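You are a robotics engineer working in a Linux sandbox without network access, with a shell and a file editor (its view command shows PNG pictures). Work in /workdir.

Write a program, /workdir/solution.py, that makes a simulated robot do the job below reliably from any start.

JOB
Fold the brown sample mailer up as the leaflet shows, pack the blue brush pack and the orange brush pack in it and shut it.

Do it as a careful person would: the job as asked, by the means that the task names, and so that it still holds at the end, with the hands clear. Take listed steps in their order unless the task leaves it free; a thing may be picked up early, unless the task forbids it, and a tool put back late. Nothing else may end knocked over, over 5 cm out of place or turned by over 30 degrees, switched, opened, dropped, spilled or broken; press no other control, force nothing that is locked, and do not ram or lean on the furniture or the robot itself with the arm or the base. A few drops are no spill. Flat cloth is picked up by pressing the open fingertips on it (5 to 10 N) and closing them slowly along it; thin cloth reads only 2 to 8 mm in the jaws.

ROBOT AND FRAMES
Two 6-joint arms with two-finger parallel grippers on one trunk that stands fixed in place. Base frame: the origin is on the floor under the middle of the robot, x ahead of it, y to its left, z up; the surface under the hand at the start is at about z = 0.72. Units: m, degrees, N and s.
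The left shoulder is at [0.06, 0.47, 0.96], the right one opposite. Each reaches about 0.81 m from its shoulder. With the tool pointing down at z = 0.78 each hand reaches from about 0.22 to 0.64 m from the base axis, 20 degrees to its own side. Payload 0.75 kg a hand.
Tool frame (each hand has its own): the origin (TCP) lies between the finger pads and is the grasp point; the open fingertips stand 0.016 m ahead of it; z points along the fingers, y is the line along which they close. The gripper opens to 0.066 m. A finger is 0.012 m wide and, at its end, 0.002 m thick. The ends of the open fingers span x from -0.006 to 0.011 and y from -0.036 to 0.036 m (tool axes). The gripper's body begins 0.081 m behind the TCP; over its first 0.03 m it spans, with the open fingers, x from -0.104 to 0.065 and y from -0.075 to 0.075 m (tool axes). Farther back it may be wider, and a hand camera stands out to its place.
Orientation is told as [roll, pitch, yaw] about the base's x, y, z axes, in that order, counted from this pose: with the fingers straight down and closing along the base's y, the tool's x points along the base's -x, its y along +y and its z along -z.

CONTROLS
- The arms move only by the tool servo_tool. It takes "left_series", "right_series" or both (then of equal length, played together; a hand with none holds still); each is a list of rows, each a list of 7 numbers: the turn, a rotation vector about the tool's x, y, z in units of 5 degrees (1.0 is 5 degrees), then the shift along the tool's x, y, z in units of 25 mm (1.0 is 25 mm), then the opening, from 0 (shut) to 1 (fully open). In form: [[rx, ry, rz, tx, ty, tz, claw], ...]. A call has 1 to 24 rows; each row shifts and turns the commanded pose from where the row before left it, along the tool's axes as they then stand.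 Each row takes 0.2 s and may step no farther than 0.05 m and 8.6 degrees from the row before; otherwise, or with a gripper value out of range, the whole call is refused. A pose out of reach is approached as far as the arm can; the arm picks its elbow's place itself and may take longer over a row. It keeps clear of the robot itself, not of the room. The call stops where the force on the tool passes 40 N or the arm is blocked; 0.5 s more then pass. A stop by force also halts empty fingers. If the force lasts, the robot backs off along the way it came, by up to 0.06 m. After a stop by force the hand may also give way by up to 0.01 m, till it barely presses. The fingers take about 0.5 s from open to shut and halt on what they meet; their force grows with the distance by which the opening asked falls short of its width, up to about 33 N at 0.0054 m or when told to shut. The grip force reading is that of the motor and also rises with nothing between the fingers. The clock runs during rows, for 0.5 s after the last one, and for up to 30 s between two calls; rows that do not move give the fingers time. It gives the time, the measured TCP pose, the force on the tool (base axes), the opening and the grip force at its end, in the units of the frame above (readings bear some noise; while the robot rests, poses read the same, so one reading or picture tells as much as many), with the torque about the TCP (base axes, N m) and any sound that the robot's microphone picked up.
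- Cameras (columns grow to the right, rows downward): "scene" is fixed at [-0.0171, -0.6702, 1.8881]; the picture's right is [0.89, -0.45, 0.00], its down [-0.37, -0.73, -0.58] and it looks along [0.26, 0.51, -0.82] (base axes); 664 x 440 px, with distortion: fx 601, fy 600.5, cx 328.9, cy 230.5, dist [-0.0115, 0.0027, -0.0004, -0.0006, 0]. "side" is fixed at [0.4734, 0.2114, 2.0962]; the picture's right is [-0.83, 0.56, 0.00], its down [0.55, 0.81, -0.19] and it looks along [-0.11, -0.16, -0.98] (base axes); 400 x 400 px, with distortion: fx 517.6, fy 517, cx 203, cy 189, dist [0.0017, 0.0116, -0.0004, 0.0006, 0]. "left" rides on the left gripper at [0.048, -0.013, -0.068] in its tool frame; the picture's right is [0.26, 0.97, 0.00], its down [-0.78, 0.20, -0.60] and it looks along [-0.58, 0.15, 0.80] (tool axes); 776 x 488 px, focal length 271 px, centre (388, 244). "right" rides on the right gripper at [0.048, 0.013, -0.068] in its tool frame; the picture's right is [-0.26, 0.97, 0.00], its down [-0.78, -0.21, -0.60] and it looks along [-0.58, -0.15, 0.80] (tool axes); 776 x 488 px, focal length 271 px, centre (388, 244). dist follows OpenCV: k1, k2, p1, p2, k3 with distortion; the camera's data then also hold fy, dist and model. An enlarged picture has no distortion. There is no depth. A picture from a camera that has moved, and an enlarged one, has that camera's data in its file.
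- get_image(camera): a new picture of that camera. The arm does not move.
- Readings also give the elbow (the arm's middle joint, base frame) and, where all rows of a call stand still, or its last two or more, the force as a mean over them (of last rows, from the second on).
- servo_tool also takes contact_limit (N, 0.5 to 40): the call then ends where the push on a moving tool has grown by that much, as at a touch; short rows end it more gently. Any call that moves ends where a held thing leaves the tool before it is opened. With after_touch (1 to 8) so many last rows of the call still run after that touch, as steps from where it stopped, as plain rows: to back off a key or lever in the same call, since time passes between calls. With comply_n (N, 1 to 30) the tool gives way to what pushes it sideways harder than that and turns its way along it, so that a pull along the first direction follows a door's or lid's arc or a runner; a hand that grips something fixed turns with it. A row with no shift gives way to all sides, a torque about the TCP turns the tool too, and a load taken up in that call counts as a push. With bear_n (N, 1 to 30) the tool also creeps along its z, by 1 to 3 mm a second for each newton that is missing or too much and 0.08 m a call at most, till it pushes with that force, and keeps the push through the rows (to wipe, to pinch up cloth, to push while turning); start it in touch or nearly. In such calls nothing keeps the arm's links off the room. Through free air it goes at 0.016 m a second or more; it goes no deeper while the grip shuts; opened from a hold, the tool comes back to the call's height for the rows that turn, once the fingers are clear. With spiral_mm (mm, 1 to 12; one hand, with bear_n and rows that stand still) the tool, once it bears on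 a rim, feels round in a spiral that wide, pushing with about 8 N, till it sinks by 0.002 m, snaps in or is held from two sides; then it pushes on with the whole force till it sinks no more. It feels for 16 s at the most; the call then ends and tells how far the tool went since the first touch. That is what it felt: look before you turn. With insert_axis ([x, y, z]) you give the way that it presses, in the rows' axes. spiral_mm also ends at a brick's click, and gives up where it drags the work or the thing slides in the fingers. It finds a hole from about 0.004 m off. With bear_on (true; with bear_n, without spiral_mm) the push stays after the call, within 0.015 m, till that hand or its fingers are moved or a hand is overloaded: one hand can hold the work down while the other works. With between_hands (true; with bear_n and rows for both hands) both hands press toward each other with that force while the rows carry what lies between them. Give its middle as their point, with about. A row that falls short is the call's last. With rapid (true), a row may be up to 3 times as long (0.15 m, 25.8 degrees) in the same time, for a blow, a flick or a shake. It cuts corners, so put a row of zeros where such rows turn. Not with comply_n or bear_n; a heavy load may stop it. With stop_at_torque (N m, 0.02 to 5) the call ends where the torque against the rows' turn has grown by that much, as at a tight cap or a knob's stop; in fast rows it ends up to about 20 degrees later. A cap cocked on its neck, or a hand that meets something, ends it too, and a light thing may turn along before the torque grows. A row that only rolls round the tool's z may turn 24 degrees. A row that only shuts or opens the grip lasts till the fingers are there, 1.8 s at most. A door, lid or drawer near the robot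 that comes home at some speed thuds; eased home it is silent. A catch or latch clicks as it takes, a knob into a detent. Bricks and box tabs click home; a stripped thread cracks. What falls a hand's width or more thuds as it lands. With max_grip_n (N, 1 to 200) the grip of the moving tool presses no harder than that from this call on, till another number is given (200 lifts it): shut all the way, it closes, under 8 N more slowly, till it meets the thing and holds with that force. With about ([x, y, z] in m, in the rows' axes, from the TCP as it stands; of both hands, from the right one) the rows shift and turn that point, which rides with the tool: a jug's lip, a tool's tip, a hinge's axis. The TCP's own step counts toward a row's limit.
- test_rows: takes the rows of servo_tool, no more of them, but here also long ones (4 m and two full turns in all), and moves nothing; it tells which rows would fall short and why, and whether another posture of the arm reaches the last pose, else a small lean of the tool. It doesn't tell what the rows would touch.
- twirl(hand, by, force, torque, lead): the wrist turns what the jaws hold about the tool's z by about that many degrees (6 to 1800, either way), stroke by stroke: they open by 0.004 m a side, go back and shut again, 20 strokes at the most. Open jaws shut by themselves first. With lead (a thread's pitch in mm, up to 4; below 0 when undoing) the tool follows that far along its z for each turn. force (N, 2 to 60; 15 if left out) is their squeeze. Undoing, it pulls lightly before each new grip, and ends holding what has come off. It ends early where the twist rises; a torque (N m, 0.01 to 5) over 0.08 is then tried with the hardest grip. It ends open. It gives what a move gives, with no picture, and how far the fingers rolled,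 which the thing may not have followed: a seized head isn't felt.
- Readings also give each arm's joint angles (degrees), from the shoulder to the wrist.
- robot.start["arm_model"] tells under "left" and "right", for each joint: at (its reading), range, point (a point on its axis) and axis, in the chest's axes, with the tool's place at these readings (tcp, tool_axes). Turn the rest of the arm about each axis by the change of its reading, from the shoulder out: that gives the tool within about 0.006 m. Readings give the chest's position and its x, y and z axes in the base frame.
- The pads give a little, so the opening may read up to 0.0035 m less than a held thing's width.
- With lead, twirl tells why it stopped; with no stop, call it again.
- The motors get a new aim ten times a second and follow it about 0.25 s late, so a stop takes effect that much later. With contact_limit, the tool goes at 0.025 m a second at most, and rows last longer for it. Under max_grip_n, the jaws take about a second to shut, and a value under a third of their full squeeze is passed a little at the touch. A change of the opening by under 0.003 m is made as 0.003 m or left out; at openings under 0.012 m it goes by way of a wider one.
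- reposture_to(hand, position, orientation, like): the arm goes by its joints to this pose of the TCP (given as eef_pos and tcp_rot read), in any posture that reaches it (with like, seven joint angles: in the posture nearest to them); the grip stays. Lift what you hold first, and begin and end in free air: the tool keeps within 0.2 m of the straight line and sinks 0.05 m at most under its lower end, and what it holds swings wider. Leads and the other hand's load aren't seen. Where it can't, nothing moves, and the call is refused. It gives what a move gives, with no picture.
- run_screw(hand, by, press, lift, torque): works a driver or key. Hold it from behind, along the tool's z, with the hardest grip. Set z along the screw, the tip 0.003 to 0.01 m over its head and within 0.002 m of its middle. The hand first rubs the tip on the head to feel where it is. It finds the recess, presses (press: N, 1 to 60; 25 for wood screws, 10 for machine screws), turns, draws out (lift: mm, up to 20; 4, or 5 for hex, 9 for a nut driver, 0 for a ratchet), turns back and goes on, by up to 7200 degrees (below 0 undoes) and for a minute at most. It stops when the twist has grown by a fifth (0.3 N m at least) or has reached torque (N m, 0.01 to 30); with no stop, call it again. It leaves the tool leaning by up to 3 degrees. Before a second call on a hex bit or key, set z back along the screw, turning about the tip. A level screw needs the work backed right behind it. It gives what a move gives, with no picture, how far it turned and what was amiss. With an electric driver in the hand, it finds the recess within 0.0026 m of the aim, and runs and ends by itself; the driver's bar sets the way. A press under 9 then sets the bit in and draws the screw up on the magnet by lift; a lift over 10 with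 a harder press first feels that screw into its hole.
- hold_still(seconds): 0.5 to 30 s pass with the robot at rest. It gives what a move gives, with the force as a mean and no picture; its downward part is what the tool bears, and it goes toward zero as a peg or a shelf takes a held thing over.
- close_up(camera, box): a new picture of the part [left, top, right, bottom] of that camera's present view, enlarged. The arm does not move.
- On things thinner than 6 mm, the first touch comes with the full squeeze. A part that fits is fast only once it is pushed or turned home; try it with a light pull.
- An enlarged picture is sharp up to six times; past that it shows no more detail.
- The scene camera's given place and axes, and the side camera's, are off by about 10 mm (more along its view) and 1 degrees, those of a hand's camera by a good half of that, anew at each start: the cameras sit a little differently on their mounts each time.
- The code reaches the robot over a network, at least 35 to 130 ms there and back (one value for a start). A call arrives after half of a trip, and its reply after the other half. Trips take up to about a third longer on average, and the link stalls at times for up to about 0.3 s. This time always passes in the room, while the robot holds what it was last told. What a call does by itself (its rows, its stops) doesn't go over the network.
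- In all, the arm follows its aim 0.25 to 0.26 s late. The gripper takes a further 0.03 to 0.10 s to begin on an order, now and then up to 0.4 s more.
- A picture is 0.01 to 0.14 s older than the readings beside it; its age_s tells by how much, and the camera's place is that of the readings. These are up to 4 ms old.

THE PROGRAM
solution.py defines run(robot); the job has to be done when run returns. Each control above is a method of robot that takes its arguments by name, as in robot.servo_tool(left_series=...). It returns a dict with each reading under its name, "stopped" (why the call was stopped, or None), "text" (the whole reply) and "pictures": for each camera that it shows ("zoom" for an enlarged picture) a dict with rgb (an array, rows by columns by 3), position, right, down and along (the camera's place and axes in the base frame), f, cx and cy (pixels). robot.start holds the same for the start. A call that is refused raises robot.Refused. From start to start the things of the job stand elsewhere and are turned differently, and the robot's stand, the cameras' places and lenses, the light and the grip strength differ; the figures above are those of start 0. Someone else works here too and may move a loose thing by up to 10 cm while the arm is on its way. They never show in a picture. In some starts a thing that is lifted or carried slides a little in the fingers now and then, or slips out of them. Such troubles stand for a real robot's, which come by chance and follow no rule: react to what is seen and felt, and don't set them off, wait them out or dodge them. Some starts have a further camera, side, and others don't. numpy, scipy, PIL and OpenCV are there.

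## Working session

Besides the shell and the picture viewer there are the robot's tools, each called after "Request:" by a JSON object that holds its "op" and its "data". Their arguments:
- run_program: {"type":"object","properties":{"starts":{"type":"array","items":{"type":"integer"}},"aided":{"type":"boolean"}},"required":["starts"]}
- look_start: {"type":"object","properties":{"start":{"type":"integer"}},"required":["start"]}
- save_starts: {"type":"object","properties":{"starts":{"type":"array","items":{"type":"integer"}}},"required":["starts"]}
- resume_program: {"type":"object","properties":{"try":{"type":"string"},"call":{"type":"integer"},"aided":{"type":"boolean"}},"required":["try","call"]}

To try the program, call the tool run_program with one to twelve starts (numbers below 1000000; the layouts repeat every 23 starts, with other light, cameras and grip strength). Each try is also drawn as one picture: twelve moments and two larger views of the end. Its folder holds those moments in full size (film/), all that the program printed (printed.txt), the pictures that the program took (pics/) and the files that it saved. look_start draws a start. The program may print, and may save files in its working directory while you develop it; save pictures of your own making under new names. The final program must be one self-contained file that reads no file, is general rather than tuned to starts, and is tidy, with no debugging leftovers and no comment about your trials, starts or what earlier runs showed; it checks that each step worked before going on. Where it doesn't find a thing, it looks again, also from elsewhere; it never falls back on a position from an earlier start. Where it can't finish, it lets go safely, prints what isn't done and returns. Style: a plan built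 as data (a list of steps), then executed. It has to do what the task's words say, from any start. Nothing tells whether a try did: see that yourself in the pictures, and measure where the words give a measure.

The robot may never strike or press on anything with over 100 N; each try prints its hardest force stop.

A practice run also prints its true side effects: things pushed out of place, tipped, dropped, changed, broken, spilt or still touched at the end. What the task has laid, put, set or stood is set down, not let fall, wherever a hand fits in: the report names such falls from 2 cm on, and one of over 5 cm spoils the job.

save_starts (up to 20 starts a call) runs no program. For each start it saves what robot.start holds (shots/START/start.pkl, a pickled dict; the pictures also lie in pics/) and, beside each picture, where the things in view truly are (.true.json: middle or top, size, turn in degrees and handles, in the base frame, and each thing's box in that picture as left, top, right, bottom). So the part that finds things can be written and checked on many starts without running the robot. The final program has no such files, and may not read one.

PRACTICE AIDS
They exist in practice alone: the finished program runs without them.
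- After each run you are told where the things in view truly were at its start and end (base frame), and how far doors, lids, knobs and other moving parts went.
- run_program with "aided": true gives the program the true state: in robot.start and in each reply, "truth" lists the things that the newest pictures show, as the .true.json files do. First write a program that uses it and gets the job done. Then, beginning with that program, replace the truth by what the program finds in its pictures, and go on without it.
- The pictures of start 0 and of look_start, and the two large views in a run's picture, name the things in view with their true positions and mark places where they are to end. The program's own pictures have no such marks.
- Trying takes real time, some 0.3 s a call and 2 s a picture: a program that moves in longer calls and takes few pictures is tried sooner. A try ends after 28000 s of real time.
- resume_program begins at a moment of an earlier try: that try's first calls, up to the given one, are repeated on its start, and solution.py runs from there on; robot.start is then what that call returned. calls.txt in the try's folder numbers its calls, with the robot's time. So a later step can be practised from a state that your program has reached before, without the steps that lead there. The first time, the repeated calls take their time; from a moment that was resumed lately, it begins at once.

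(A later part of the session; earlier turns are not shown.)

```bash
cd /workdir; cat /tmp/final.py /tmp/sheet.py /tmp/tl.py; ls runs/064_start149 runs/064_start149/film; grep -n -i "stop" runs/064_start149/calls.txt | cut -c1-250; sed -n 1,70p runs/064_start149/calls.txt | cut -c1-160
```

```text
"""Fold the brown sample mailer, pack both brush packs in it and shut it.

PLAN, near the end of this file, lists the steps; run() carries them out and checks each one in the hand cameras'
pictures before it goes on. The mailer is modelled as 17 hinged panels. Its frame has the origin under the middle of
its floor, X toward the lid and Y to the left. Lengths are in m in the base frame and in mm in the mailer and tool
frames; angles are in degrees, and each hinge runs from 0 (flat) to 90 (shut).

A waypoint is (position, axes, opening in mm), perhaps with joint angles. A station is a choice of waypoints that all
put the fingers at one place; steer() picks from each station the one that keeps the hand clear and its joints free.
"""

import re
from collections import namedtuple

import cv2
import numpy as np
from scipy.linalg import block_diag
from scipy.ndimage import distance_transform_edt, map_coordinates
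from scipy.optimize import least_squares
from scipy.spatial import ConvexHull, cKDTree
from scipy.spatial.transform import Rotation as Rot


# ---- Geometry --------------------------------------------------------------------------------------------------------

RAD = np.pi / 180
UPWARD = np.array([0, 0, 1.0])

# The tool's axes at zero roll, pitch and yaw.
FINGERS_DOWN = np.diag([-1.0, 1.0, -1.0])


def sin(degrees):
    """The sine of an angle in degrees."""
    return np.sin(np.radians(degrees))


def cos(degrees):
    """The cosine of an angle in degrees."""
    return np.cos(np.radians(degrees))


def from_rpy(rpy):
    """The tool's axes for a roll, pitch and yaw."""
    return Rot.from_euler('xyz', rpy, degrees=True).as_matrix() @ FINGERS_DOWN


def to_rpy(R):
    """The roll, pitch and yaw of the tool's axes."""
    return Rot.from_matrix(R @ FINGERS_DOWN).as_euler('xyz', degrees=True)


def rotvec(R):
    """The rotation vector of a matrix."""
    return Rot.from_matrix(R).as_rotvec()


def rotation(v):
    """The matrix of a rotation vector."""
    return Rot.from_rotvec(v).as_matrix()


def unit(v):
    """A vector scaled to length one."""
    return np.asarray(v, float) / np.linalg.norm(v)


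def block(xs, ys, zs):
    """All points of a grid."""
    return np.array([(x, y, z) for x in xs for y in ys for z in zs], float)


# ---- The arms' kinematics --------------------------------------------------------------------------------------------

# Lengths of the upper arm, the forearm and the hand; the upper arm is cranked by BEND degrees.
UPPER_ARM, FOREARM, HAND_LENGTH = (np.hypot(0.3, 0.06), 0.3, 0.1997)
BEND = np.degrees(np.arctan2(0.06, 0.3))


def ik(hand, p, R, flip=False):
    """The six joint angles for a pose, with the wrist flipped or not; None if out of reach."""
    side = 1 if hand == 'left' else -1
    w = np.asarray(p) - HAND_LENGTH * R[:, 2] - [0.06, 0.47 * side, 0.96]
    az = np.arctan2(w[1], w[0])
    r = np.hypot(w[0], w[1])
    d = np.hypot(r, w[2])
    c = (d * d - UPPER_ARM * UPPER_ARM - FOREARM * FOREARM) / (2 * UPPER_ARM * FOREARM)
    if abs(c) > 1:
        return None
    e = np.arccos(c)
    a = np.arctan2(r, w[2]) - np.arctan2(FOREARM * np.sin(e), UPPER_ARM + FOREARM * np.cos(e))
    F = rotation([0, 0, az]) @ rotation([0, a + e, 0])
    Q = F.T @ R
    q6 = np.arccos(np.clip(Q[2, 2], -1, 1))
    q5 = np.arctan2(Q[1, 2], Q[0, 2])
    q7 = np.arctan2(Q[2, 1], -Q[2, 0])
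    if flip:
        q5, q6, q7 = (q5 - np.copysign(np.pi, q5), -q6, q7 - np.copysign(np.pi, q7))
    return np.array(
        [
            -side * np.degrees(az), np.degrees(a) - BEND, np.degrees(e) + BEND, -side * np.degrees(q5), np.degrees(q6),
            -np.degrees(q7) * side
        ]
    )


def fk(hand, q, full=False):
    """The tool's place and axes for joint angles; if asked, also a point on each joint's axis and its direction."""
    side = 1 if hand == 'left' else -1
    a = np.radians(q)
    p = np.array([0.06, 0.47 * side, 0.96])
    R = np.eye(3)
    J = []
    for ax, ang, off in (
        ((0, 0, -side), a[0], (0, 0, 0)), ((0, 1, 0), a[1], (0.06, 0, 0.3)), ((0, 1, 0), a[2], (0, 0, 0.3)),
        ((0, 0, -side), a[3], (0, 0, 0)), ((0, 1, 0), a[4], (0, 0, HAND_LENGTH)), ((0, 0, -side), a[5], (0, 0, 0))
    ):
        J.append((p, R @ ax))
        R = R @ rotation(np.array(ax) * ang)
        p = p + R @ off
    return (p, R, J) if full else (p, R)


def gravity(hand, q):
    """Torque of gravity about each joint."""
    p, R, J = fk(hand, q, True)
    sh, el, wr = (J[1][0], J[2][0], J[4][0])
    mass = [
        (0.79, sh + (el - sh) * 0.68, 1), (0.32, el + (wr - el) * 0.35, 2), (0.41, el + (wr - el) * 0.84, 3),
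        (0.115, wr + R[:, 2] * 0.047, 4), (0.6, p + R @ [-0.012, 0, -0.095], 5)
    ]
    return np.array(
        [sum((m * np.cross(c - o, [0, 0, -9.81]) @ ax for m, c, k in mass if k >= j)) for j, (o, ax) in enumerate(J)]
    )


# ---- The mailer's shape ----------------------------------------------------------------------------------------------

# The board's thickness (m).
THICK = 0.0027


def _mirror(half):
    """An outline from its left half."""
    return half + [(x, -y) for x, y in half[::-1]]


def _panels():
    """Each panel's parent, hinge point, hinge axis and outline (mm, on the flat blank)."""
    P = {
        'floor': (None, (0, 0), (0, 1), _mirror([(-51.5, 93.3), (51.5, 93.3)])),
        'front': (
            'floor', (-51.5, 0), (0, 1), _mirror([(-51.5, 90), (-113.9, 90), (-113.9, 11.5), (-108, 10), (-103.5, 4.5)])
        ),
        'back': ('floor', (51.5, 0), (0, -1), _mirror([(51.5, 90), (114.5, 90)])),
        'lid': ('back', (114.5, 0), (0, -1), _mirror([(114.5, 82), (214.1, 82)])),
        'tuck': (
            'lid',
            (214.1, 0),
            (0, -1),
            _mirror([(214.1, 78.6), (251, 78.6), (259, 77), (265.5, 72.5), (270.3, 66), (272, 58)])
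        )
    }
    for n, s in (('L', 1), ('R', -1)):

        def add(name, parent, y, pts):
            P[name + n] = (parent, (0, s * y), (s, 0), [(a, s * b) for a, b in pts])

        ear = [(54.8, 90), (54.8, 134), (58.8, 138), (96.5, 138), (111, 113), (112.6, 90)]
        add('fear', 'front', 90, [(-a, b) for a, b in ear])
        add('bear', 'back', 90, ear)
        add(
            'wing',
            'lid',
            82,
            [
                (117.5, 82), (118.5, 91), (122, 101), (128, 111), (136, 119.5), (147, 128.5), (160, 137), (189.3, 137),
                (209, 82)
            ]
        )
        add('outer', 'floor', 93.3, [(-52.9, 93.3), (52.9, 93.3), (52.9, 156.3), (-52.9, 156.3)])
        add('top', 'outer' + n, 156.3, [(-48.8, 156.3), (48.8, 156.3), (48.6, 163), (-48.6, 163)])
        add(
            'inner',
            'top' + n,
            163,
            [
                (-48.6, 163), (48.6, 163), (46, 224.8), (10, 224.8), (8.5, 227.8), (-8.5, 227.8), (-10, 224.8),
                (-46, 224.8)
            ]
        )
    return P


PANELS = _panels()
NAMES = list(PANELS)
HINGES = NAMES[1:]


def about_axis(axis, a):
    """The matrix of a turn (radians) about a unit axis."""
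    x, y, z = axis
    K = np.array([[0, -z, y], [z, 0, -x], [-y, x, 0.0]])
    return np.eye(3) + np.sin(a) * K + (1 - np.cos(a)) * K @ K


def panel_frames(ang):
    """Rotation and shift that take each panel's flat points (mid plane z=0) to the mailer's frame."""
    Rs, ts = ({}, {})
    for n, (par, h, ax, _) in PANELS.items():
        if par is None:
            Rs[n], ts[n] = (np.eye(3), np.array([0, 0, THICK / 2]))
            continue
        r = about_axis((*ax, 0), np.radians(ang.get(n, 0)))
        h = np.array([*h, 0]) / 1000
        Rs[n] = Rs[par] @ r
        ts[n] = ts[par] + Rs[par] @ (h - r @ h)
    return (np.array([Rs[n] for n in NAMES]), np.array([ts[n] for n in NAMES]))


def _samples(step=5.0):
    """Points along all panels' edges (panel, place, direction, outward normal, hinge or -1), and each panel's mask."""
    S = []
    masks = np.zeros((len(NAMES), 420, 480), np.uint8)
    for i, n in enumerate(NAMES):
        poly = np.array(PANELS[n][3], float)
        cv2.fillPoly(masks[i], [np.round((poly[:, ::-1] + [240, 130]) * 16).astype(np.int32)], 1, shift=4)
        sgn = np.sign(np.sum(poly[:, 0] * np.roll(poly[:, 1], -1) - poly[:, 1] * np.roll(poly[:, 0], -1)))
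        loops = [(poly, sgn)]
        if n == 'floor':
            loops += [
                (
                    np.array(
                        [
                            (-10.9, s * 87.7 - 2.1), (10.9, s * 87.7 - 2.1), (10.9, s * 87.7 + 2.1),
                            (-10.9, s * 87.7 + 2.1)
                        ]
                    ),
                    -1
                )
                for s in (1, -1)
            ]
        for pl, side in loops:
            for a, b in zip(pl, np.roll(pl, -1, 0)):
                L = np.linalg.norm(b - a)
                d = (b - a) / L
                k = max(1, int(round(L / step)))
                for u in (np.arange(k) + 0.5) / k:
                    p = a + u * (b - a)
                    hinge = -1
                    for j, m in enumerate(NAMES):
                        par, h, ax, o = PANELS[m]
                        if (
                            par and (m == n or par == n) and (abs(d @ ax) > 0.999)
                            and (abs((p - h) @ [ax[1], ax[0]]) < 0.2) and (side == sgn) and (pl is poly)
                        ):
                            along = np.array(o) @ ax
                            if along.min() < p @ ax < along.max():
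                                hinge = j
                    S.append((i, *p, *d, side * d[1], -side * d[0], hinge))
    S = np.array(S)
    z = np.zeros((len(S), 1))
    return (
        S[:, 0].astype(int), np.hstack([S[:, 1:3] / 1000, z]), np.hstack([S[:, 3:5], z]), np.hstack([S[:, 5:7], z]),
        S[:, 7].astype(int), masks
    )


EDGE_PANEL, EDGE_POINT, EDGE_ALONG, EDGE_OUT, EDGE_HINGE, MASKS = _samples()


def hidden(P, eye, Rs, ts, own, slack=0.002):
    """Which points are hidden from the eye by a panel."""
    out = np.zeros(len(P), bool)
    far = np.linalg.norm(P - eye, axis=1)
    for i in range(len(NAMES)):
        e = (eye - ts[i]) @ Rs[i]
        q = (P - ts[i]) @ Rs[i]
        with np.errstate(all='ignore'):
            u = e[2] / (e[2] - q[:, 2])
        ok = (u > 0) & ((1 - u) * far > slack) & (own != i)
        h = np.round((e + np.where(ok, u, 0)[:, None] * (q - e))[:, :2] * 1000 + [130, 240]).astype(int)
        ok &= (h >= 0).all(1) & (h < [420, 480]).all(1)
        out[ok] |= MASKS[i, h[ok, 0], h[ok, 1]] > 0
    return out


# ---- Moving the arms -------------------------------------------------------------------------------------------------

# Each joint's sag under gravity (degrees per N m), its play by friction (degrees) and how that grows with the load.
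SAG = np.array([0, 0.2, 0.13, 0.3, 0.3, 0])
PLAY = np.array([0.19, 0.45, 0.1, 0.22, 0.27, 0.22])
PLAY_LOAD = np.array([0, 0.1, 0.1, 0, 0, 0])

# Each joint's stiffness (N m per degree).
STIFFNESS = np.array([2.7, 4.8, 4.5, 1.5, 2.8, 0.5])

# The place and axes of each hand's camera in its tool frame.
MOUNT = {
    'left': (np.array([0.0475, -0.0126, -0.0687]), rotation([-0.544, -0.4179, 1.2643])),
    'right': (np.array([0.0475, 0.0126, -0.0674]), rotation([-0.4483, -0.5819, 1.7593]))
}

# The joints' ranges (degrees).
LOW, HIGH = (np.array([-170, -100, 25, -171, -101, -171]), np.array([170, 67, 170, 170, 123, 171]))
HANDS = ('left', 'right')
SIDE = {'left': 1, 'right': -1}
OTHER = {'left': 'right', 'right': 'left'}
TABLE = 0.72


class Short(Exception):
    """A move or a check fell short."""


class NoWay(Short):
    """A hand cannot reach its work where the mailer lies."""


def load(hand, q, F):
    """The joint torques that a force at the fingertips needs."""
    p, R, J = fk(hand, q, True)
    p = p + R[:, 2] * 0.016
    return np.array([np.cross(ax, p - o) @ F for o, ax in J])


def attitude(body, mount):
    """The tool's axes, from the directions toward its body and toward its motor."""
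    z = -unit(body)
    x = -unit(mount - z * np.dot(mount, z))
    return np.stack([x, np.cross(z, x), z], 1)


class Arm:
    """One arm's readings, calibration, goal and state of friction."""

    def __init__(self, hand):
        self.hand = hand
        self.cal = np.zeros(12)
        self.side = np.zeros(6)
        self.offset = np.array([0, 0.15, -0.1, 0, 0, 0])
        self.bear = np.zeros(3)
        self.shots = []
        self.cast = None

    def read(self, reply):
        """Take this arm's readings from a reply."""
        hand = self.hand
        self.p_read, self.R_read = (np.array(reply[hand + '_eef_pos']), from_rpy(reply[hand + '_tcp_rot']))
        told = np.delete(reply[hand + '_joint angles'], 2)
        self.q = ik(hand, self.p_read, self.R_read, told[4] < 0)
        if abs(told[4]) < 6 or self.q is None or abs(self.q - told).max() > 3:
            self.q = told
        self.width = reply[hand + '_grip_width'] * 1000

    @property
    def pose(self):
        """The tool's place and axes by the calibrated joints."""
        return fk(self.hand, self.q + self.cal[:6])

    def camera(self, q=None):
        """The axes and place of the hand's camera."""
        p, R = fk(self.hand, (self.q if q is None else q) + self.cal[:6])
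        return (R @ rotation(self.cal[6:9]) @ MOUNT[self.hand][1], p + R @ (MOUNT[self.hand][0] + self.cal[9:12]))

    def joints(self, p, R, near):
        """The joint angles for a pose that lie nearest to others."""
        Q = [q - self.cal[:6] for q in (ik(self.hand, p, R, flip) for flip in (False, True)) if q is not None]
        if not Q:
            raise Short('out of reach for the %s arm' % self.hand)
        q = min(Q, key=lambda q: np.abs(q - near).sum())
        if (q < LOW - [3, 3, 7, 3, 3, 3]).any() or (q > HIGH + 2).any():
            raise Short('the %s arm is at a joint limit' % self.hand)
        return q

    def between(self, start, end, u):
        """Joint angles on the straight way between two poses; a nearly straight wrist turns evenly instead."""
        (p, R, _, q), (p1, R1, _, q1) = (start, end)
        even = q + (q1 - q) * u
        p = p + (p1 - p) * u
        if q[4] * q1[4] > 0 and min(abs(q[4]), abs(q1[4])) > 15 and (abs(q1 - q)[3] < 60):
            return self.joints(p, R @ rotation(rotvec(R.T @ R1) * u), even)
        for _ in range(2):
            at, _, J = fk(self.hand, even + self.cal[:6], True)
            even[:3] += np.degrees(
                np.linalg.lstsq(np.array([np.cross(ax, at - o) for o, ax in J[:3]]).T, p - at, rcond=0.05)[0]
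            )
        return even

    def order(self, q):
        """The joint angles to ask for, so that the soft joints come to rest at these."""
        g = gravity(self.hand, q)
        return q - SAG * g - self.offset + (PLAY + PLAY_LOAD * abs(g)) * self.side + load(
            self.hand, q, self.bear
        ) / STIFFNESS


class Rig:
    """The robot, and what is known about the mailer, the packs and the tray."""
< truncated lines 401-3040 >
...rtips, aslant if it lies off the middle."""
    if name not in rig.packs or rig.attempt:
        locate_pack(rig, hand, name, rig.centre)
    if packed(rig, name, berth):
        return
    P = boxed(rig, name)
    face = max(P[:, 0].min(), -16)
    Y = P[:, 1].mean()
    if face > berth.front:
        return shove_pack(rig, name, berth)
    del rig.packs[name]

    def at(X, z, done=0):
        return two_tips(rig, (X, Y - done * np.clip(Y, face - 13, 13 - face), z), 44)

    way = steer(
        rig,
        hand,
        [at(face - 12, 72), at(face - 11, 40), at(face - 10, 13)]
        + [at(face - 6 + u * (13 - face), 13, u) for u in (0, 0.5, 1)] + [at(0, 20, 1), at(-8, 75, 1)],
        turn=20
    )
    approach(rig, hand, way[0], 40)
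    rig.move(hand, way[1:6], step=0.006)
    rig.move(hand, way[6:])
    leave(rig, hand, 30)
    look(rig, hand)
    locate_pack(rig, hand, name, rig.centre)


# ---- The lid ---------------------------------------------------------------------------------------------------------


def beside(rig, hand, panel, A, P, width, finger, leans, best, pushed=()):
    """A station for a hand that comes from the side with its jaws across a panel of the lid."""
    s = SIDE[hand]
    options = [(t, m) for t in leans for m in (1, -1)]
    turn = panel_frames(A)[0][NAMES.index(panel)]
    ways = [
        rig.tip(
            P,
            turn @ (sin(t), s * cos(t), 0),
            turn @ (m * cos(t), -m * s * sin(t), 0),
            width,
            None if finger is None else turn @ (0, 0, finger)
        )
        for t, m in options
    ]
    return (
        np.array([w[0] for w in ways]),
        np.array([w[1] for w in ways]),
        width,
        A,
        pushed,
        np.array([((t - best) / 20) ** 2 for t, m in options])
    )


def fold_tuck(rig, hand):
    """Take the tuck flap by its edge and bend it over."""
    s = SIDE[hand]
    back, lid, start = [rig.angles[k] for k in ('back', 'lid', 'tuck')]

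    def at(a, width=0, Y=60):
        A = {'back': back, 'tuck': a, 'lid': lid + np.interp(a - start, [0, 30], [0, 4])}
        station = beside(rig, hand, 'tuck', A, point('tuck', A, (242, s * Y, 0)), width, None, range(-16, 49, 8), 8)
        return (*station[:3], {**A, 'tuck': a + 180}, (), station[5])

    way = steer(
        rig,
        hand,
        [at(start, 36, 100), at(start, 36)] + [at(a) for a in np.linspace(start, 112 + 4 * min(rig.attempt, 3), 7)[1:]]
        + [at(66), at(66, 30), at(66, 30, 100)],
        rigid=True
    )
    approach(rig, hand, way[0], 30, 20)
    rig.move(hand, way[1:2])
    rig.jaws(hand, 0, 30)
    rig.move(hand, way[2:8], step=0.008, ang=6)
    rig.wait(3)
    rig.move(hand, way[8:], ang=6)
    leave(rig, hand, 30, 20)
    rig.angles['tuck'] = 63
    look(rig, hand, 'tuck', 'lid')


def fold_wing(rig, hand):
    """Push a wing in with one finger and squeeze it against the lid with the other behind."""
    s = SIDE[hand]
    name = 'wing' + hand[0].upper()
    back, lid, start = [rig.angles[k] for k in ('back', 'lid', name)]

    def at(a, width=66, gap=0, out=0, give=0):
        A = {'back': back, name: a, 'lid': lid + give}
        return beside(
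            rig,
            hand,
            'lid',
            A,
            point(name, A, (172, s * (124 + out), -2.5 - gap)),
            width,
            1,
            range(-8, 41, 8),
            16,
            [name]
        )

    push = [
        at(a, give=np.interp(a - start, [0, 20, 70, 110], [0, 6, 6, 0]) * (start < 60))
        for a in np.linspace(start, 128, 7)
    ]
    way = steer(
        rig,
        hand,
        [at(start, gap=16, out=30), at(start, gap=14)] + push
        + [at(160, 15.5 - 1.5 * max(rig.attempt - 1, 0) * (start > 60)), at(120), at(90), at(90, gap=25)],
        rigid=True
    )
    approach(rig, hand, way[0], 30, 20)
    rig.move(hand, way[1:9])
    rig.move(hand, way[9:10], step=0.005, max_grip_n=200)
    rig.wait(5)
    rig.move(hand, way[10:12], step=0.006, ang=3)
    rig.move(hand, way[12:], step=0.015)
    leave(rig, hand, 30, 40)
    rig.angles[name] = 93
    look(rig, hand, name, 'lid')


def shut_lid(rig, hand):
    """Take the lid and its flap between the fingers, bring them down with the flap inside the front wall, and press
    them home.
    """
    s = SIDE[hand]
    look(rig, hand, 'lid', 'tuck')
    lid, flap = (rig.angles['lid'] + rig.angles['back'] - 90, rig.angles['tuck'])

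    def vee(lid, flap, gap=0, width=None, roll=0):
        A = {'back': rig.angles['back'], 'lid': lid + 90 - rig.angles['back'], 'tuck': flap}
        rear, front = (point('lid', A, (182.1, s * 45, -1.35)), point('tuck', A, (246.1, s * 45, -1.35)))
        across = rotation([0, roll * RAD, 0]) @ unit(rear - front)
        up = np.cross(across, [0, 1.0, 0])
        return leaned(
            rig, rear + up * gap, unit(up + [0, s, 0]), across, width or np.linalg.norm(rear - front), A,
            ['lid', 'tuck'], scale=30
        )

    fold = [vee(a, np.interp(a, [lid, max(44, lid + 1)], [flap, 114])) for a in np.linspace(lid, 66, 8)]
    down = vee(90, 90, 0, 66, 45)
    way = steer(
        rig,
        hand,
        [
            vee(lid, flap, 25, 66), vee(lid, flap, 3, 66), *fold, vee(68, 100, 0, 50, 10), vee(76, 96, 0, 66, 25),
            vee(84, 92, 0, 66, 36), down
        ]
        if lid < 72
        else [vee(90, 90, 45, 66, 45), down]
    )
    approach(rig, hand, way[0], 30, 20)
    rig.move(hand, way[1:3])
    for part in (way[3:10], way[10:]):
        if part:
            rig.move(hand, part, step=0.007, max_grip_n=200)
    for force in (6, 14, 20):
        rig.press(hand, (0, 0, -force), 2)
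        rig.shut = rig.finger(hand, (1, 0, 0))[2] < 70.5 + 0.5 * rig.attempt
        if rig.shut:
            break
    rig.wait(5)
    leave(rig, hand, 60)
    rig.angles.update(lid=90, tuck=90)
    look(rig, hand, 'lid', 'tuck', views=2)


# ---- The plan and its execution --------------------------------------------------------------------------------------


def back_off(rig):
    """Set a held pack back, open both hands and lift them clear."""
    for a in rig.arm.values():
        a.goal = a.pose
        a.q_goal = a.q.copy()
        a.sent = (a.p_read, a.R_read)
        a.q_sent = a.q.copy()
        a.bear = np.zeros(3)
    acts = [lambda: rig.move('right', rig.load.way_back, step=0.015, ang=7, resume=False)] if rig.load and rig.arm[
        'right'
    ].width > 10 else []
    for hand in sorted(HANDS, key=lambda hand: bool(rig.holder) and hand == HOLDS[rig.holder].hand):
        low = rig.arm[hand].goal[0][2] < TABLE + 0.25
        acts += [lambda hand=hand: rig.jaws(hand, min(66, rig.arm[hand].width + 24))]
        acts += (
            [
                lambda hand=hand: rig.move(hand, [rig.here(hand, back=40)]),
                lambda hand=hand: rig.move(hand, [rig.here(hand, (0, 0, 60))])
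            ]
            * int(low)
            + [lambda hand=hand: home(rig, hand)]
        )
    for act in acts:
        try:
            act()
        except (Short, rig.robot.Refused) as why:
            print('  while backing off:', why)
    rig.holder = rig.load = None


# A step: its name, its action and arguments, how the mailer is held, the hinges it moves and the check that it is done.
Step = namedtuple('Step', 'what act args holder hinges done')


def past(**angles):
    """A check that hinges were seen beyond these angles."""
    return lambda rig: all((rig.angles[k] > a for k, a in angles.items()))


def ear_step(hand, wall):
    """The step that turns an ear in."""
    ear = wall[0] + 'ear' + hand[0].upper()
    return Step(
        'turn the %s %s ear in' % (hand, wall),
        turn_ear,
        (hand, wall),
        OTHER[hand] + (' lid' if wall == 'back' else ' front'),
        [ear],
        past(**{ear: 84})
    )


def raise_step(hand):
    """The step that raises an outer wall."""
    return Step(
        'raise the %s outer wall' % hand, raise_wall, (hand,), OTHER[hand] + ' front', chain(hand),
        past(**{chain(hand)[0]: 32})
    )


def roll_step(hand):
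    """The step that rolls a side wall in."""
    return Step(
        'roll the %s wall in' % hand, roll_wall, (hand,), OTHER[hand] + ' front', chain(hand),
        lambda rig: latched(rig, hand)
    )


def pack_step(what, act, hand, name, berth):
    """A step that brings a pack to its berth."""
    return Step(what % name, act, (hand, name, berth), None, (), lambda rig: packed(rig, name, berth))


PLAN = [
    Step('find the mailer and the tray', survey, (), None, (), lambda rig: rig.seen is not None),
    Step('fold the front wall up', front_wall, ('left',), None, ['front'], past(front=70)),
    Step('lift a back ear', lift_ear, ('left',), 'pin', ['bearL'], past(bearL=14)),
    Step('raise the back wall', raise_back, ('left',), 'pin', ['back', 'bearL'], past(back=35)),
    Step(
        'crease the back wall',
        press_back,
        ('left',),
        'pin',
        ['back'],
        lambda rig: rig.angles['back'] > 82 - 3 * rig.attempt
    ),
    Step('bring the mailer near', slide, ('left', ear_place), 'left lid', (), arrived),
    ear_step('right', 'back'),
    ear_step('left', 'back'),
    ear_step('left', 'front'),
    Step('shift the mailer for its right side', slide, ('left', flap_place), 'left front', (), arrived),
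    ear_step('right', 'front'),
    raise_step('right'),
    Step('draw the mailer near', slide, ('left', wall_place), 'left front', (), arrived),
    raise_step('left'),
    roll_step('left'),
    roll_step('right'),
    Step('make room for packing', slide, ('left', pack_place), 'left front', (), arrived),
    pack_step('pack the %s', pack_in, 'right', PACKS[0], Berth(-17, 13, (6, -2, 4), 24)),
    pack_step('push the %s to the back', push_back, 'left', PACKS[0], Berth(8, 6)),
    pack_step('pack the %s', pack_in, 'right', PACKS[1], Berth(-44, 7, (-11, -3, 4), 12)),
    Step(
        'fold the tuck flap',
        fold_tuck,
        ('right',),
        'left front',
        ['tuck'],
        lambda rig: rig.angles['tuck'] > 58 - 3 * rig.attempt
    ),
    Step('fold the right wing', fold_wing, ('right',), 'left front', ['wingR'], past(wingR=86)),
    Step('fold the left wing', fold_wing, ('left',), 'side', ['wingL'], past(wingL=86)),
    Step(
        'shut the lid',
        shut_lid,
        ('left',),
        None,
        ['lid', 'tuck'],
        lambda rig: rig.shut and rig.angles['lid'] > 82 and (rig.angles['tuck'] > 75)
    )
]


def attempt(rig, step):
    """Do one step till its check is met; after a mishap, back off and look again, and bring the mailer back within
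    reach.
    """
    slides = [other for other in PLAN[:PLAN.index(step)] if other.act is slide]
    crowded = 0
    rig.target = None
    for rig.attempt in range(5):
        try:
            if rig.astray:
                back_off(rig)
                if rig.seen is not None:
                    look(rig, HANDS[1 - rig.attempt % 2], *step.hinges, 'wingL', 'wingR', views=2)
                rig.astray = False
                if step.done(rig):
                    return True
                if crowded and slides:
                    hold_by(rig, slides[-1].holder if crowded % 2 else 'left lid')
                    slide(rig, *slides[-1].args)
                    rig.target = None
            hold_by(rig, step.holder)
            if step.args and (not step.holder):
                home(rig, OTHER[step.args[0]])
            step.act(rig, *step.args)
            if step.done(rig):
                return True
            print('  not yet')
        except Exception as why:
            print('  stopped:', why)
            rig.astray = True
            crowded = (crowded + 1) * isinstance(why, NoWay)
    return False


def run(robot):
    """Carry the plan out, step by step."""
    rig = Rig(robot)
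    for i, step in enumerate(PLAN):
        print(step.what)
        if not attempt(rig, step):
            print('Not done:', '; '.join((step.what for step in PLAN[i:])))
            return back_off(rig)
    try:
        home(rig, *HANDS)
    except (Short, robot.Refused):
        back_off(rig)
    print('The mailer is packed and shut.')
import sys,glob
from PIL import Image, ImageDraw
run,s,a,b=sys.argv[1],sys.argv[2],int(sys.argv[3]),int(sys.argv[4])
fs=[f for f in sorted(glob.glob(f'/workdir/runs/{run}_start{s}/pics/*.png')) if a<=int(f.split('/')[-1].split('_')[0])<=b]
n=len(fs); c=4; w,h=388,244
W=Image.new('RGB',(c*w,((n+c-1)//c)*h))
for i,f in enumerate(fs):
    im=Image.open(f).convert('RGB').resize((w,h))
    ImageDraw.Draw(im).text((4,4),f.split('/')[-1],fill=(255,0,0))
    W.paste(im,((i%c)*w,(i//c)*h))
W.save('/tmp/sheet.png'); print(n)
import sys,glob
run,s,a,b=sys.argv[1],sys.argv[2],int(sys.argv[3]),int(sys.argv[4])
d=f'/workdir/runs/{run}_start{s}/'
L=[l.split() for l in open(d+'calls.txt')]
pics=[f.split('/')[-1][:-4] for f in sorted(glob.glob(d+'pics/*.png')) if not f.split('/')[-1].startswith('000')]
k=0; prev=0; last=0
for n,t,_,c in L:
    t=float(t); tag='%s%.1f'%(c[0],t-prev); prev=t
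    if c=='get_image': tag='[%s#%s]'%(pics[k][:5],n); last=int(pics[k][:3]); k+=1
    if a<=last<=b: print(tag,end=' ')
print()
runs/064_start149:
calls.txt
film
film.png
pics
printed.txt
solution.py

runs/064_start149/film:
00_0s.png
01_41s.png
02_91s.png
03_139s.png
04_202s.png
05_321s.png
06_448s.png
07_696s.png
08_816s.png
09_957s.png
10_1180s.png
11_1351s.png
1 1.3 s reposture_to
2 2.6 s servo_tool
3 4.1 s reposture_to
4 5.3 s servo_tool
5 7.2 s reposture_to
6 7.3 s get_image
7 8.8 s reposture_to
8 9.0 s get_image
9 13.0 s reposture_to
10 13.1 s get_image
11 18.1 s reposture_to
12 19.2 s reposture_to
13 19.4 s get_image
14 22.4 s reposture_to
15 22.5 s get_image
16 26.3 s reposture_to
17 27.4 s reposture_to
18 27.5 s get_image
19 29.8 s reposture_to
20 29.9 s get_image
21 34.0 s reposture_to
22 34.1 s get_image
23 35.9 s reposture_to
24 37.5 s reposture_to
25 37.6 s get_image
26 41.1 s reposture_to
27 41.2 s get_image
28 45.7 s reposture_to
29 46.9 s reposture_to
30 47.1 s get_image
31 49.6 s reposture_to
32 49.8 s get_image
33 51.5 s reposture_to
34 55.7 s reposture_to
35 55.9 s get_image
36 60.2 s reposture_to
37 61.4 s reposture_to
38 61.5 s get_image
39 63.8 s reposture_to
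40 63.9 s get_image
41 65.5 s reposture_to
42 67.0 s reposture_to
43 70.7 s reposture_to
44 70.9 s get_image
45 73.0 s reposture_to
46 76.2 s reposture_to
47 76.4 s get_image
48 81.0 s reposture_to
49 82.6 s servo_tool
50 82.8 s get_image
51 84.7 s servo_tool
52 86.0 s servo_tool
53 87.7 s servo_tool
54 88.9 s servo_tool
55 91.2 s servo_tool
56 92.4 s servo_tool
57 94.1 s servo_tool
58 97.0 s reposture_to
59 98.7 s servo_tool
60 98.8 s get_image
61 104.3 s reposture_to
62 105.5 s servo_tool
63 105.6 s get_image
64 107.4 s servo_tool
65 108.7 s servo_tool
66 109.9 s servo_tool
67 111.2 s servo_tool
68 112.4 s servo_tool
69 114.0 s servo_tool
70 115.3 s servo_tool
```

```bash
cd /workdir; cat > /tmp/ends.py <<'EOF'
import sys,glob
from PIL import Image, ImageDraw
run=sys.argv[1]; ds=sorted(glob.glob(f'/workdir/runs/{run}_start*')); w,h=388,244; c=4
W=Image.new('RGB',(c*w,((2*len(ds)+c-1)//c)*h)); i=0
for d in ds:
    for f in sorted(glob.glob(d+'/pics/*.png'))[-2:]:
        im=Image.open(f).convert('RGB').resize((w,h)); ImageDraw.Draw(im).text((4,4),d[-3:]+' '+f.split('/')[-1],fill=(255,0,0)); W.paste(im,((i%c)*w,(i//c)*h)); i+=1
W.save('/tmp/ends.png')
EOF
python3 /tmp/ends.py 064; python3 /tmp/tl.py 064 149 14 30; python3 /tmp/tl.py 062 147 14 30; python3 /tmp/tl.py 064 143 14 30;  python3 /tmp/sheet.py 064 149 15 26
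```

```text
[016_l#13] r3.0 [018_l#15] r3.8 r1.1 [022_l#18] r2.3 [024_l#20] r4.1 [027_l#22] r1.8 r1.6 [030_r#25] r3.5 
[014_l#12] r4.6 r0.9 [018_l#15] r1.2 r4.3 r1.0 [023_l#19] r5.8 [026_l#21] r2.7 [028_l#23] r2.4 r1.7 
[016_l#13] r2.9 [018_l#15] r3.6 r1.0 [022_l#18] r3.6 [024_l#20] r2.9 [027_l#22] r2.5 r1.5 [030_r#25] r3.4 
4
```

View /tmp/ends.png

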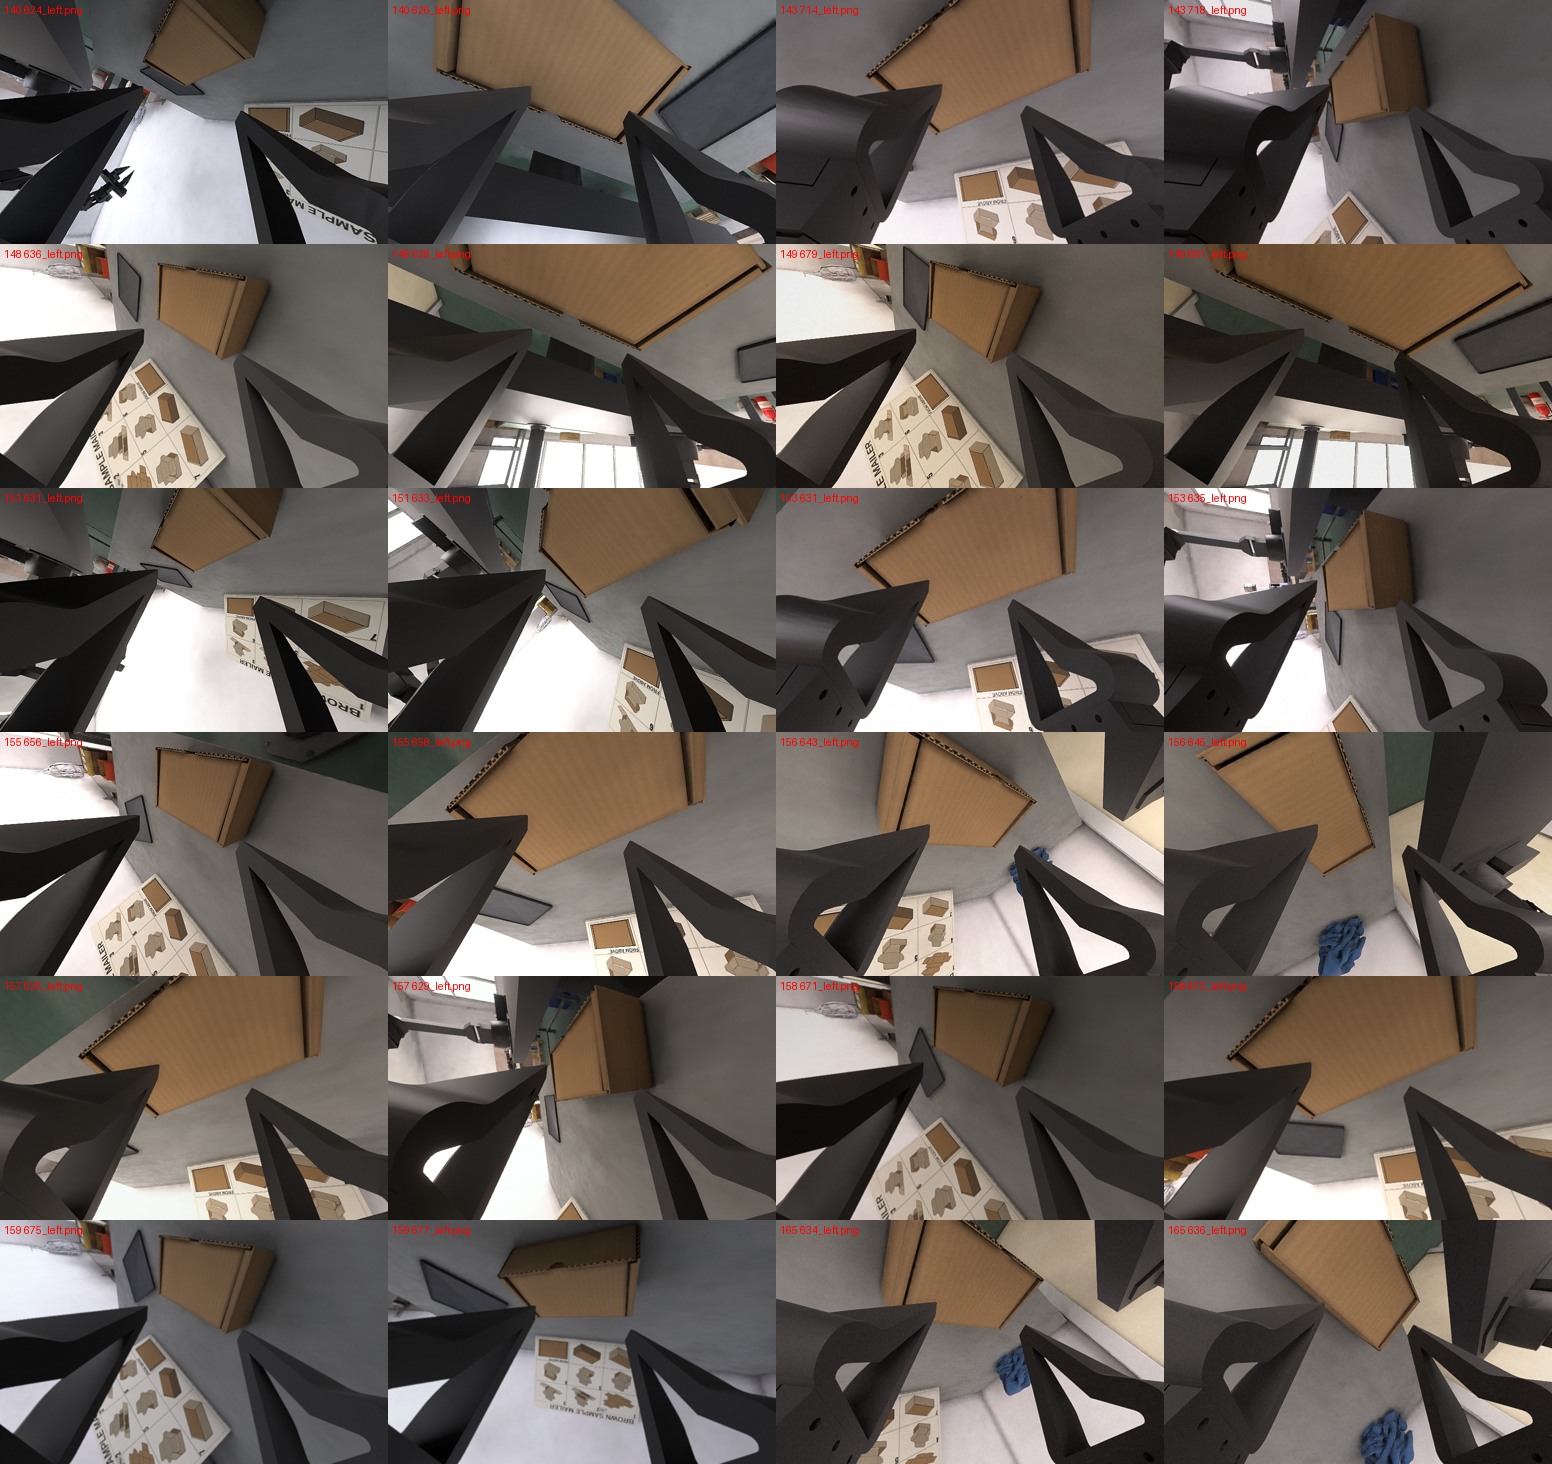

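View /tmp/sheet.png

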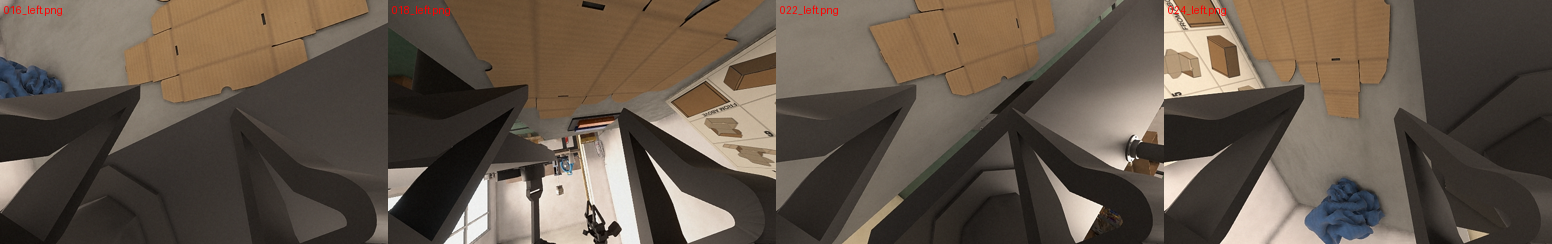

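```bash
cd /workdir; python3 /tmp/tl.py 064 149 55 150; echo; python3 /tmp/tl.py 062 147 55 150; echo; python3 /tmp/tl.py 064 143 55 170; echo; python3 /tmp/tl.py 064 148 55 130; cat runs/062_start147/printed.txt | head -5; python3 /tmp/sheet.py 064 149 55 150; sed -n 1,140p dev/motion.py | grep -n "def press" -A14 | cut -c1-260
```

```text
[058_l#47] r4.6 s1.6 [062_l#50] s1.9 s1.3 s1.7 s1.2 s2.3 s1.2 s1.7 r2.9 s1.7 [075_l#60] r5.5 s1.2 [079_l#63] s1.8 s1.3 s1.2 s1.3 s1.2 s1.6 s1.3 s6.0 s5.5 s2.0 h2.7 s2.4 s1.6 r3.0 [098_l#78] r5.9 [100_l#80] s1.5 s1.7 s1.2 s1.3 s1.6 s1.2 s2.0 s5.8 s0.9 r0.9 h2.6 s3.9 s1.5 s1.4 s1.4 s0.9 s1.7 s1.8 s1.9 r1.6 s1.2 r3.3 s1.4 [129_l#104] r5.2 [131_l#106] r8.6 s1.5 [135_l#109] s1.6 s1.8 s1.3 s1.2 s1.2 s1.3 s1.6 s1.3 s1.4 s2.0 s2.0 s1.4 s2.1 s2.0 s1.5 s1.2 s1.3 s4.2 s1.9 s2.1 s1.2 s5.7 h4.6 s3.7 s2.3 r3.8 s1.4 

[057_l#46] r4.2 s1.2 [061_l#49] s1.9 s1.6 s1.1 s6.0 s5.4 s1.8 h2.5 s2.4 s1.6 r3.0 [076_l#60] r6.2 [079_l#62] r10.7 [082_l#64] s1.5 s1.6 s1.6 s1.1 s1.5 s1.4 s1.8 s1.6 r1.4 s1.2 r3.6 [096_l#76] r5.4 [099_l#78] r8.2 [102_l#80] r12.4 [105_l#82] s1.5 s1.7 s1.6 s1.2 s1.4 s5.7 s0.7 r0.9 h2.5 s3.8 s1.4 s1.4 s1.3 s1.4 s1.9 s1.4 s1.9 s1.9 s1.4 s1.2 s4.5 s1.8 s2.0 s1.2 s5.5 h4.6 s3.6 s2.2 r2.7 s1.4 [141_l#113] r5.1 [143_l#115] r7.9 r2.5 s1.6 [148_r#119] s2.0 s1.4 s1.2 s1.3 r1.7 s1.3 s1.8 s1.2 s1.6 s1.1 s6.0 s5.4 s1.2 h2.6 s2.4 s1.9 r3.6 

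[059_l#48] s1.6 s1.6 s1.2 s2.2 s1.2 s1.5 r3.3 s1.6 [070_l#57] r4.5 s1.6 [074_l#60] s1.9 s1.6 s1.2 s1.8 s1.1 s1.8 r3.2 s1.6 [085_l#69] r5.4 s1.2 [089_l#72] s2.0 s1.1 s1.2 s1.6 s1.1 s6.0 s5.4 s1.6 h2.6 s2.6 s1.5 r2.9 [106_l#85] r4.9 [108_l#87] s5.3 s1.5 s1.6 r1.5 s1.2 r3.8 [117_l#94] r5.7 r1.0 [120_l#97] r7.3 s1.6 [124_l#100] s1.8 s1.6 s1.2 s1.8 s1.2 s1.7 r3.3 s1.6 [134_l#109] r5.5 s1.4 [138_l#112] s1.9 s1.6 s1.2 s5.9 s6.0 s2.0 h2.6 s2.3 s1.6 r3.0 [151_l#123] r5.9 [153_l#125] s1.5 s1.6 s1.1 s1.2 s1.2 s1.6 s1.1 s1.4 s4.5 s0.8 r0.8 h2.5 s4.1 s1.4 s1.4 s1.4 s1.3 s2.0 s1.3 s2.0 s1.4 s6.0 s1.3 s4.3 s1.8 s2.1 s1.2 s4.8 h4.6 s3.8 s2.1 r3.8 s1.3 

[055_r#43] r1.7 r4.3 r1.1 [061_l#47] r3.4 s1.2 [064_l#50] s1.9 s1.2 s1.2 s1.2 s1.2 s1.6 s1.2 s6.0 s5.5 s2.0 h2.6 s2.4 s1.6 r3.1 [084_l#65] r5.7 [087_l#67] s1.5 s1.6 s1.2 s1.2 s1.2 s1.6 s1.2 s1.5 s5.4 s1.0 h2.6 s3.8 s1.4 s1.4 s1.4 s1.4 s1.9 s1.4 s1.4 s1.4 s1.4 s1.2 s4.4 s1.8 s2.0 s1.2 s5.8 h4.6 s3.6 s2.4 r2.7 s1.4 [127_l#100] r4.6 [129_l#102] r6.3 r2.5 s1.6 
find the mailer and the tray
fold the front wall up
  stopped: stopped in row 4 (left hand): the force on the tool passed its limit at 40 N (the readings are from after the stop); the commanded pose is now the measured one
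lift a back ear
raise the back wall
9
128:    def press(s,h,force,tries=5):
129-        """lean on what the fingertips meet, with about this force (base axes)"""
130-        a=s.arm[h]; a.bear=np.array(force,float)
131-        for _ in range(tries):
132-            was=a.pose[0]; a.side=np.clip(load(h,a.q,a.bear)/0.4,-1,1); s.send({h:[(a.order(a.q),a.claw)]}); a.goal=a.pose; a.qg=a.q.copy()
133-            if (a.pose[0]-was)@unit(force)<0.0006: break
134-    def finger(s,h,way):
135-        """where the tip of the finger on that side is (mm, mailer frame)"""
136-        a=s.arm[h]; p,R=a.pose; return (p+R@[0.004,np.sign(R[:,1]@s.M@way)*a.width/2000,0.016]-s.c)@s.M*1000
137-    def jaws(s,h,width,force=200):
138-        """open or shut the jaws to a width (mm)"""
139-        a=s.arm[h]; s.send({h:[(a.qc,width)]},max_grip_n=force)
140-    def wait(s,t):
```

View /tmp/sheet.png

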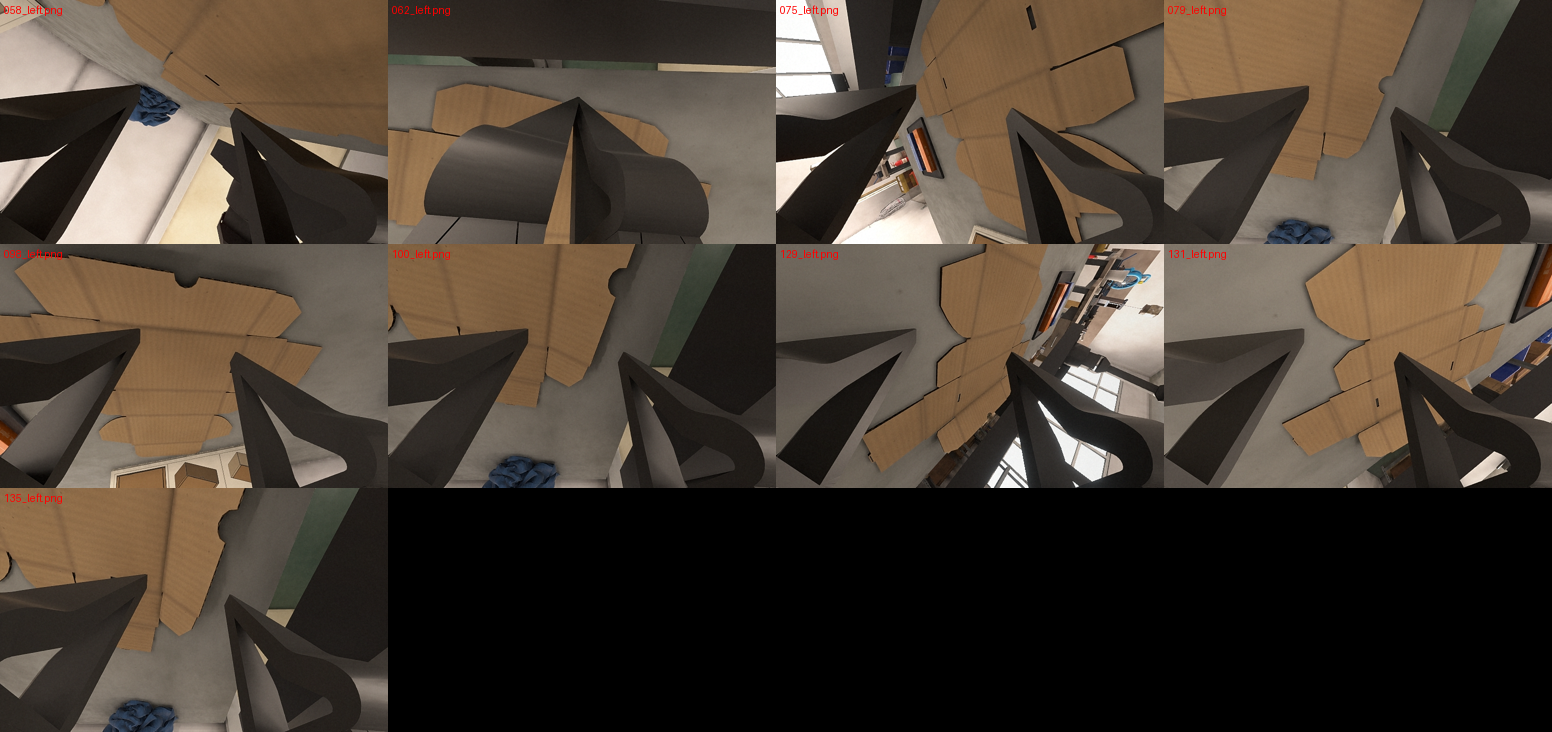

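```bash
cd /workdir; cmp solution.py dev/final_064.py && echo same; grep -nE "open\(|environ|pickle|truth|import " solution.py; echo; grep -nE "^\s*#" solution.py | grep -v -- "# ----" | cut -c1-150; echo; grep -n "print(" solution.py; grep -n "def locate_tray" -A32 solution.py; ls runs | grep -oE "start[0-9]+" | sort -u | sed 's/start//' | sort -n | awk '$1>150' | tr '\n' ' '
```

```text
same
12:import re
13:from collections import namedtuple
15:import cv2
16:import numpy as np
17:from scipy.linalg import block_diag
18:from scipy.ndimage import distance_transform_edt, map_coordinates
19:from scipy.optimize import least_squares
20:from scipy.spatial import ConvexHull, cKDTree
21:from scipy.spatial.transform import Rotation as Rot

29:# The tool's axes at zero roll, pitch and yaw.
75:# Lengths of the upper arm, the forearm and the hand; the upper arm is cranked by BEND degrees.
139:# The board's thickness (m).
290:# Each joint's sag under gravity (degrees per N m), its play by friction (degrees) and how that grows with the load.
295:# Each joint's stiffness (N m per degree).
298:# The place and axes of each hand's camera in its tool frame.
304:# The joints' ranges (degrees).
621:# For each panel, how far (mm) a point of the flat blank lies outside it.
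718:# The corners of a gripper's body and of the wrist behind it (m, tool frame).
752:# Attitudes of a hand that points more or less downward.
1681:# Half the size (mm) of a pack that lies flat or on its long edge.
1858:# Shoulder and elbow angles at which a hand is out of the way.
2029:# Where the cameras look first (x, y, yaw); nothing is grasped before it has been seen.
2529:# A way to hold the mailer: the hand, how it takes hold, and how far (mm) it draws back to let go.
2880:# A carried pack: its corners in the tool frame, and the waypoints back to where it lay.
2883:# Where a pack belongs (mm, mailer frame): its least X, its greatest offset in Y, and where and at what lean it is set
2884:# down.
3305:# A step: its name, its action and arguments, how the mailer is held, the hinges it moves and the check that it is done.

3301:            print('  while backing off:', why)
3431:            print('  not yet')
3433:            print('  stopped:', why)
3443:        print(step.what)
3445:            print('Not done:', '; '.join(step.what for step in PLAN[i:]))
3451:    print('The mailer is packed and shut.')
1843:def locate_tray(rig):
1844-    """Find the black tray with the right hand's camera."""
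1845-    seen = []
1846-    for _ in range(4):
1847-        seen.append(gaze(rig, 'right', patch(rig.tray, (0.16, 0.18)), (0.38, 0.44, 0.5), seen))
1848-        pose, match, share = tray_in(seen[-1])
1849-        if match > 0.7:
1850-            rig.tray = pose
1851-            if share > 0.75:
1852-                return
1853-    raise Short('the tray is not to be seen')
1854-
1855-
1856-# ---- Common moves ----------------------------------------------------------------------------------------------------
1857-
1858-# Shoulder and elbow angles at which a hand is out of the way.
1859-HOME = {'left': np.array([5, -15, 105.0]), 'right': np.array([30, -5, 95.0])}
1860-
1861-
1862-def home(rig, *hands):
1863-    """Take hands up and aside."""
1864-    for hand in hands:
1865-        if abs(rig.arm[hand].q_goal[:3] - HOME[hand]).max() > 3:
1866-            travel(rig, hand, np.r_[HOME[hand], rig.arm[hand].q_goal[3:]])
1867-
1868-
1869-def stand_off(rig, hand, goal, *offsets):
1870-    """A waypoint above another and behind it, by the first of these offsets (mm) that the arm has room for."""
1871-    p, R, width, q = goal
1872-    P = np.array([p + (UPWARD * rise - R[:, 2] * back) / 1000 for rise, back in offsets])
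1873-    spare = room_near(rig, hand, P, np.array([R] * len(P)), q)[1]
1874-    return (P[np.minimum(spare[:len(P)], -1.5).argmax()], R, width)
1875-
151 152 153 154 155 156 157 158 159 160 165 
```

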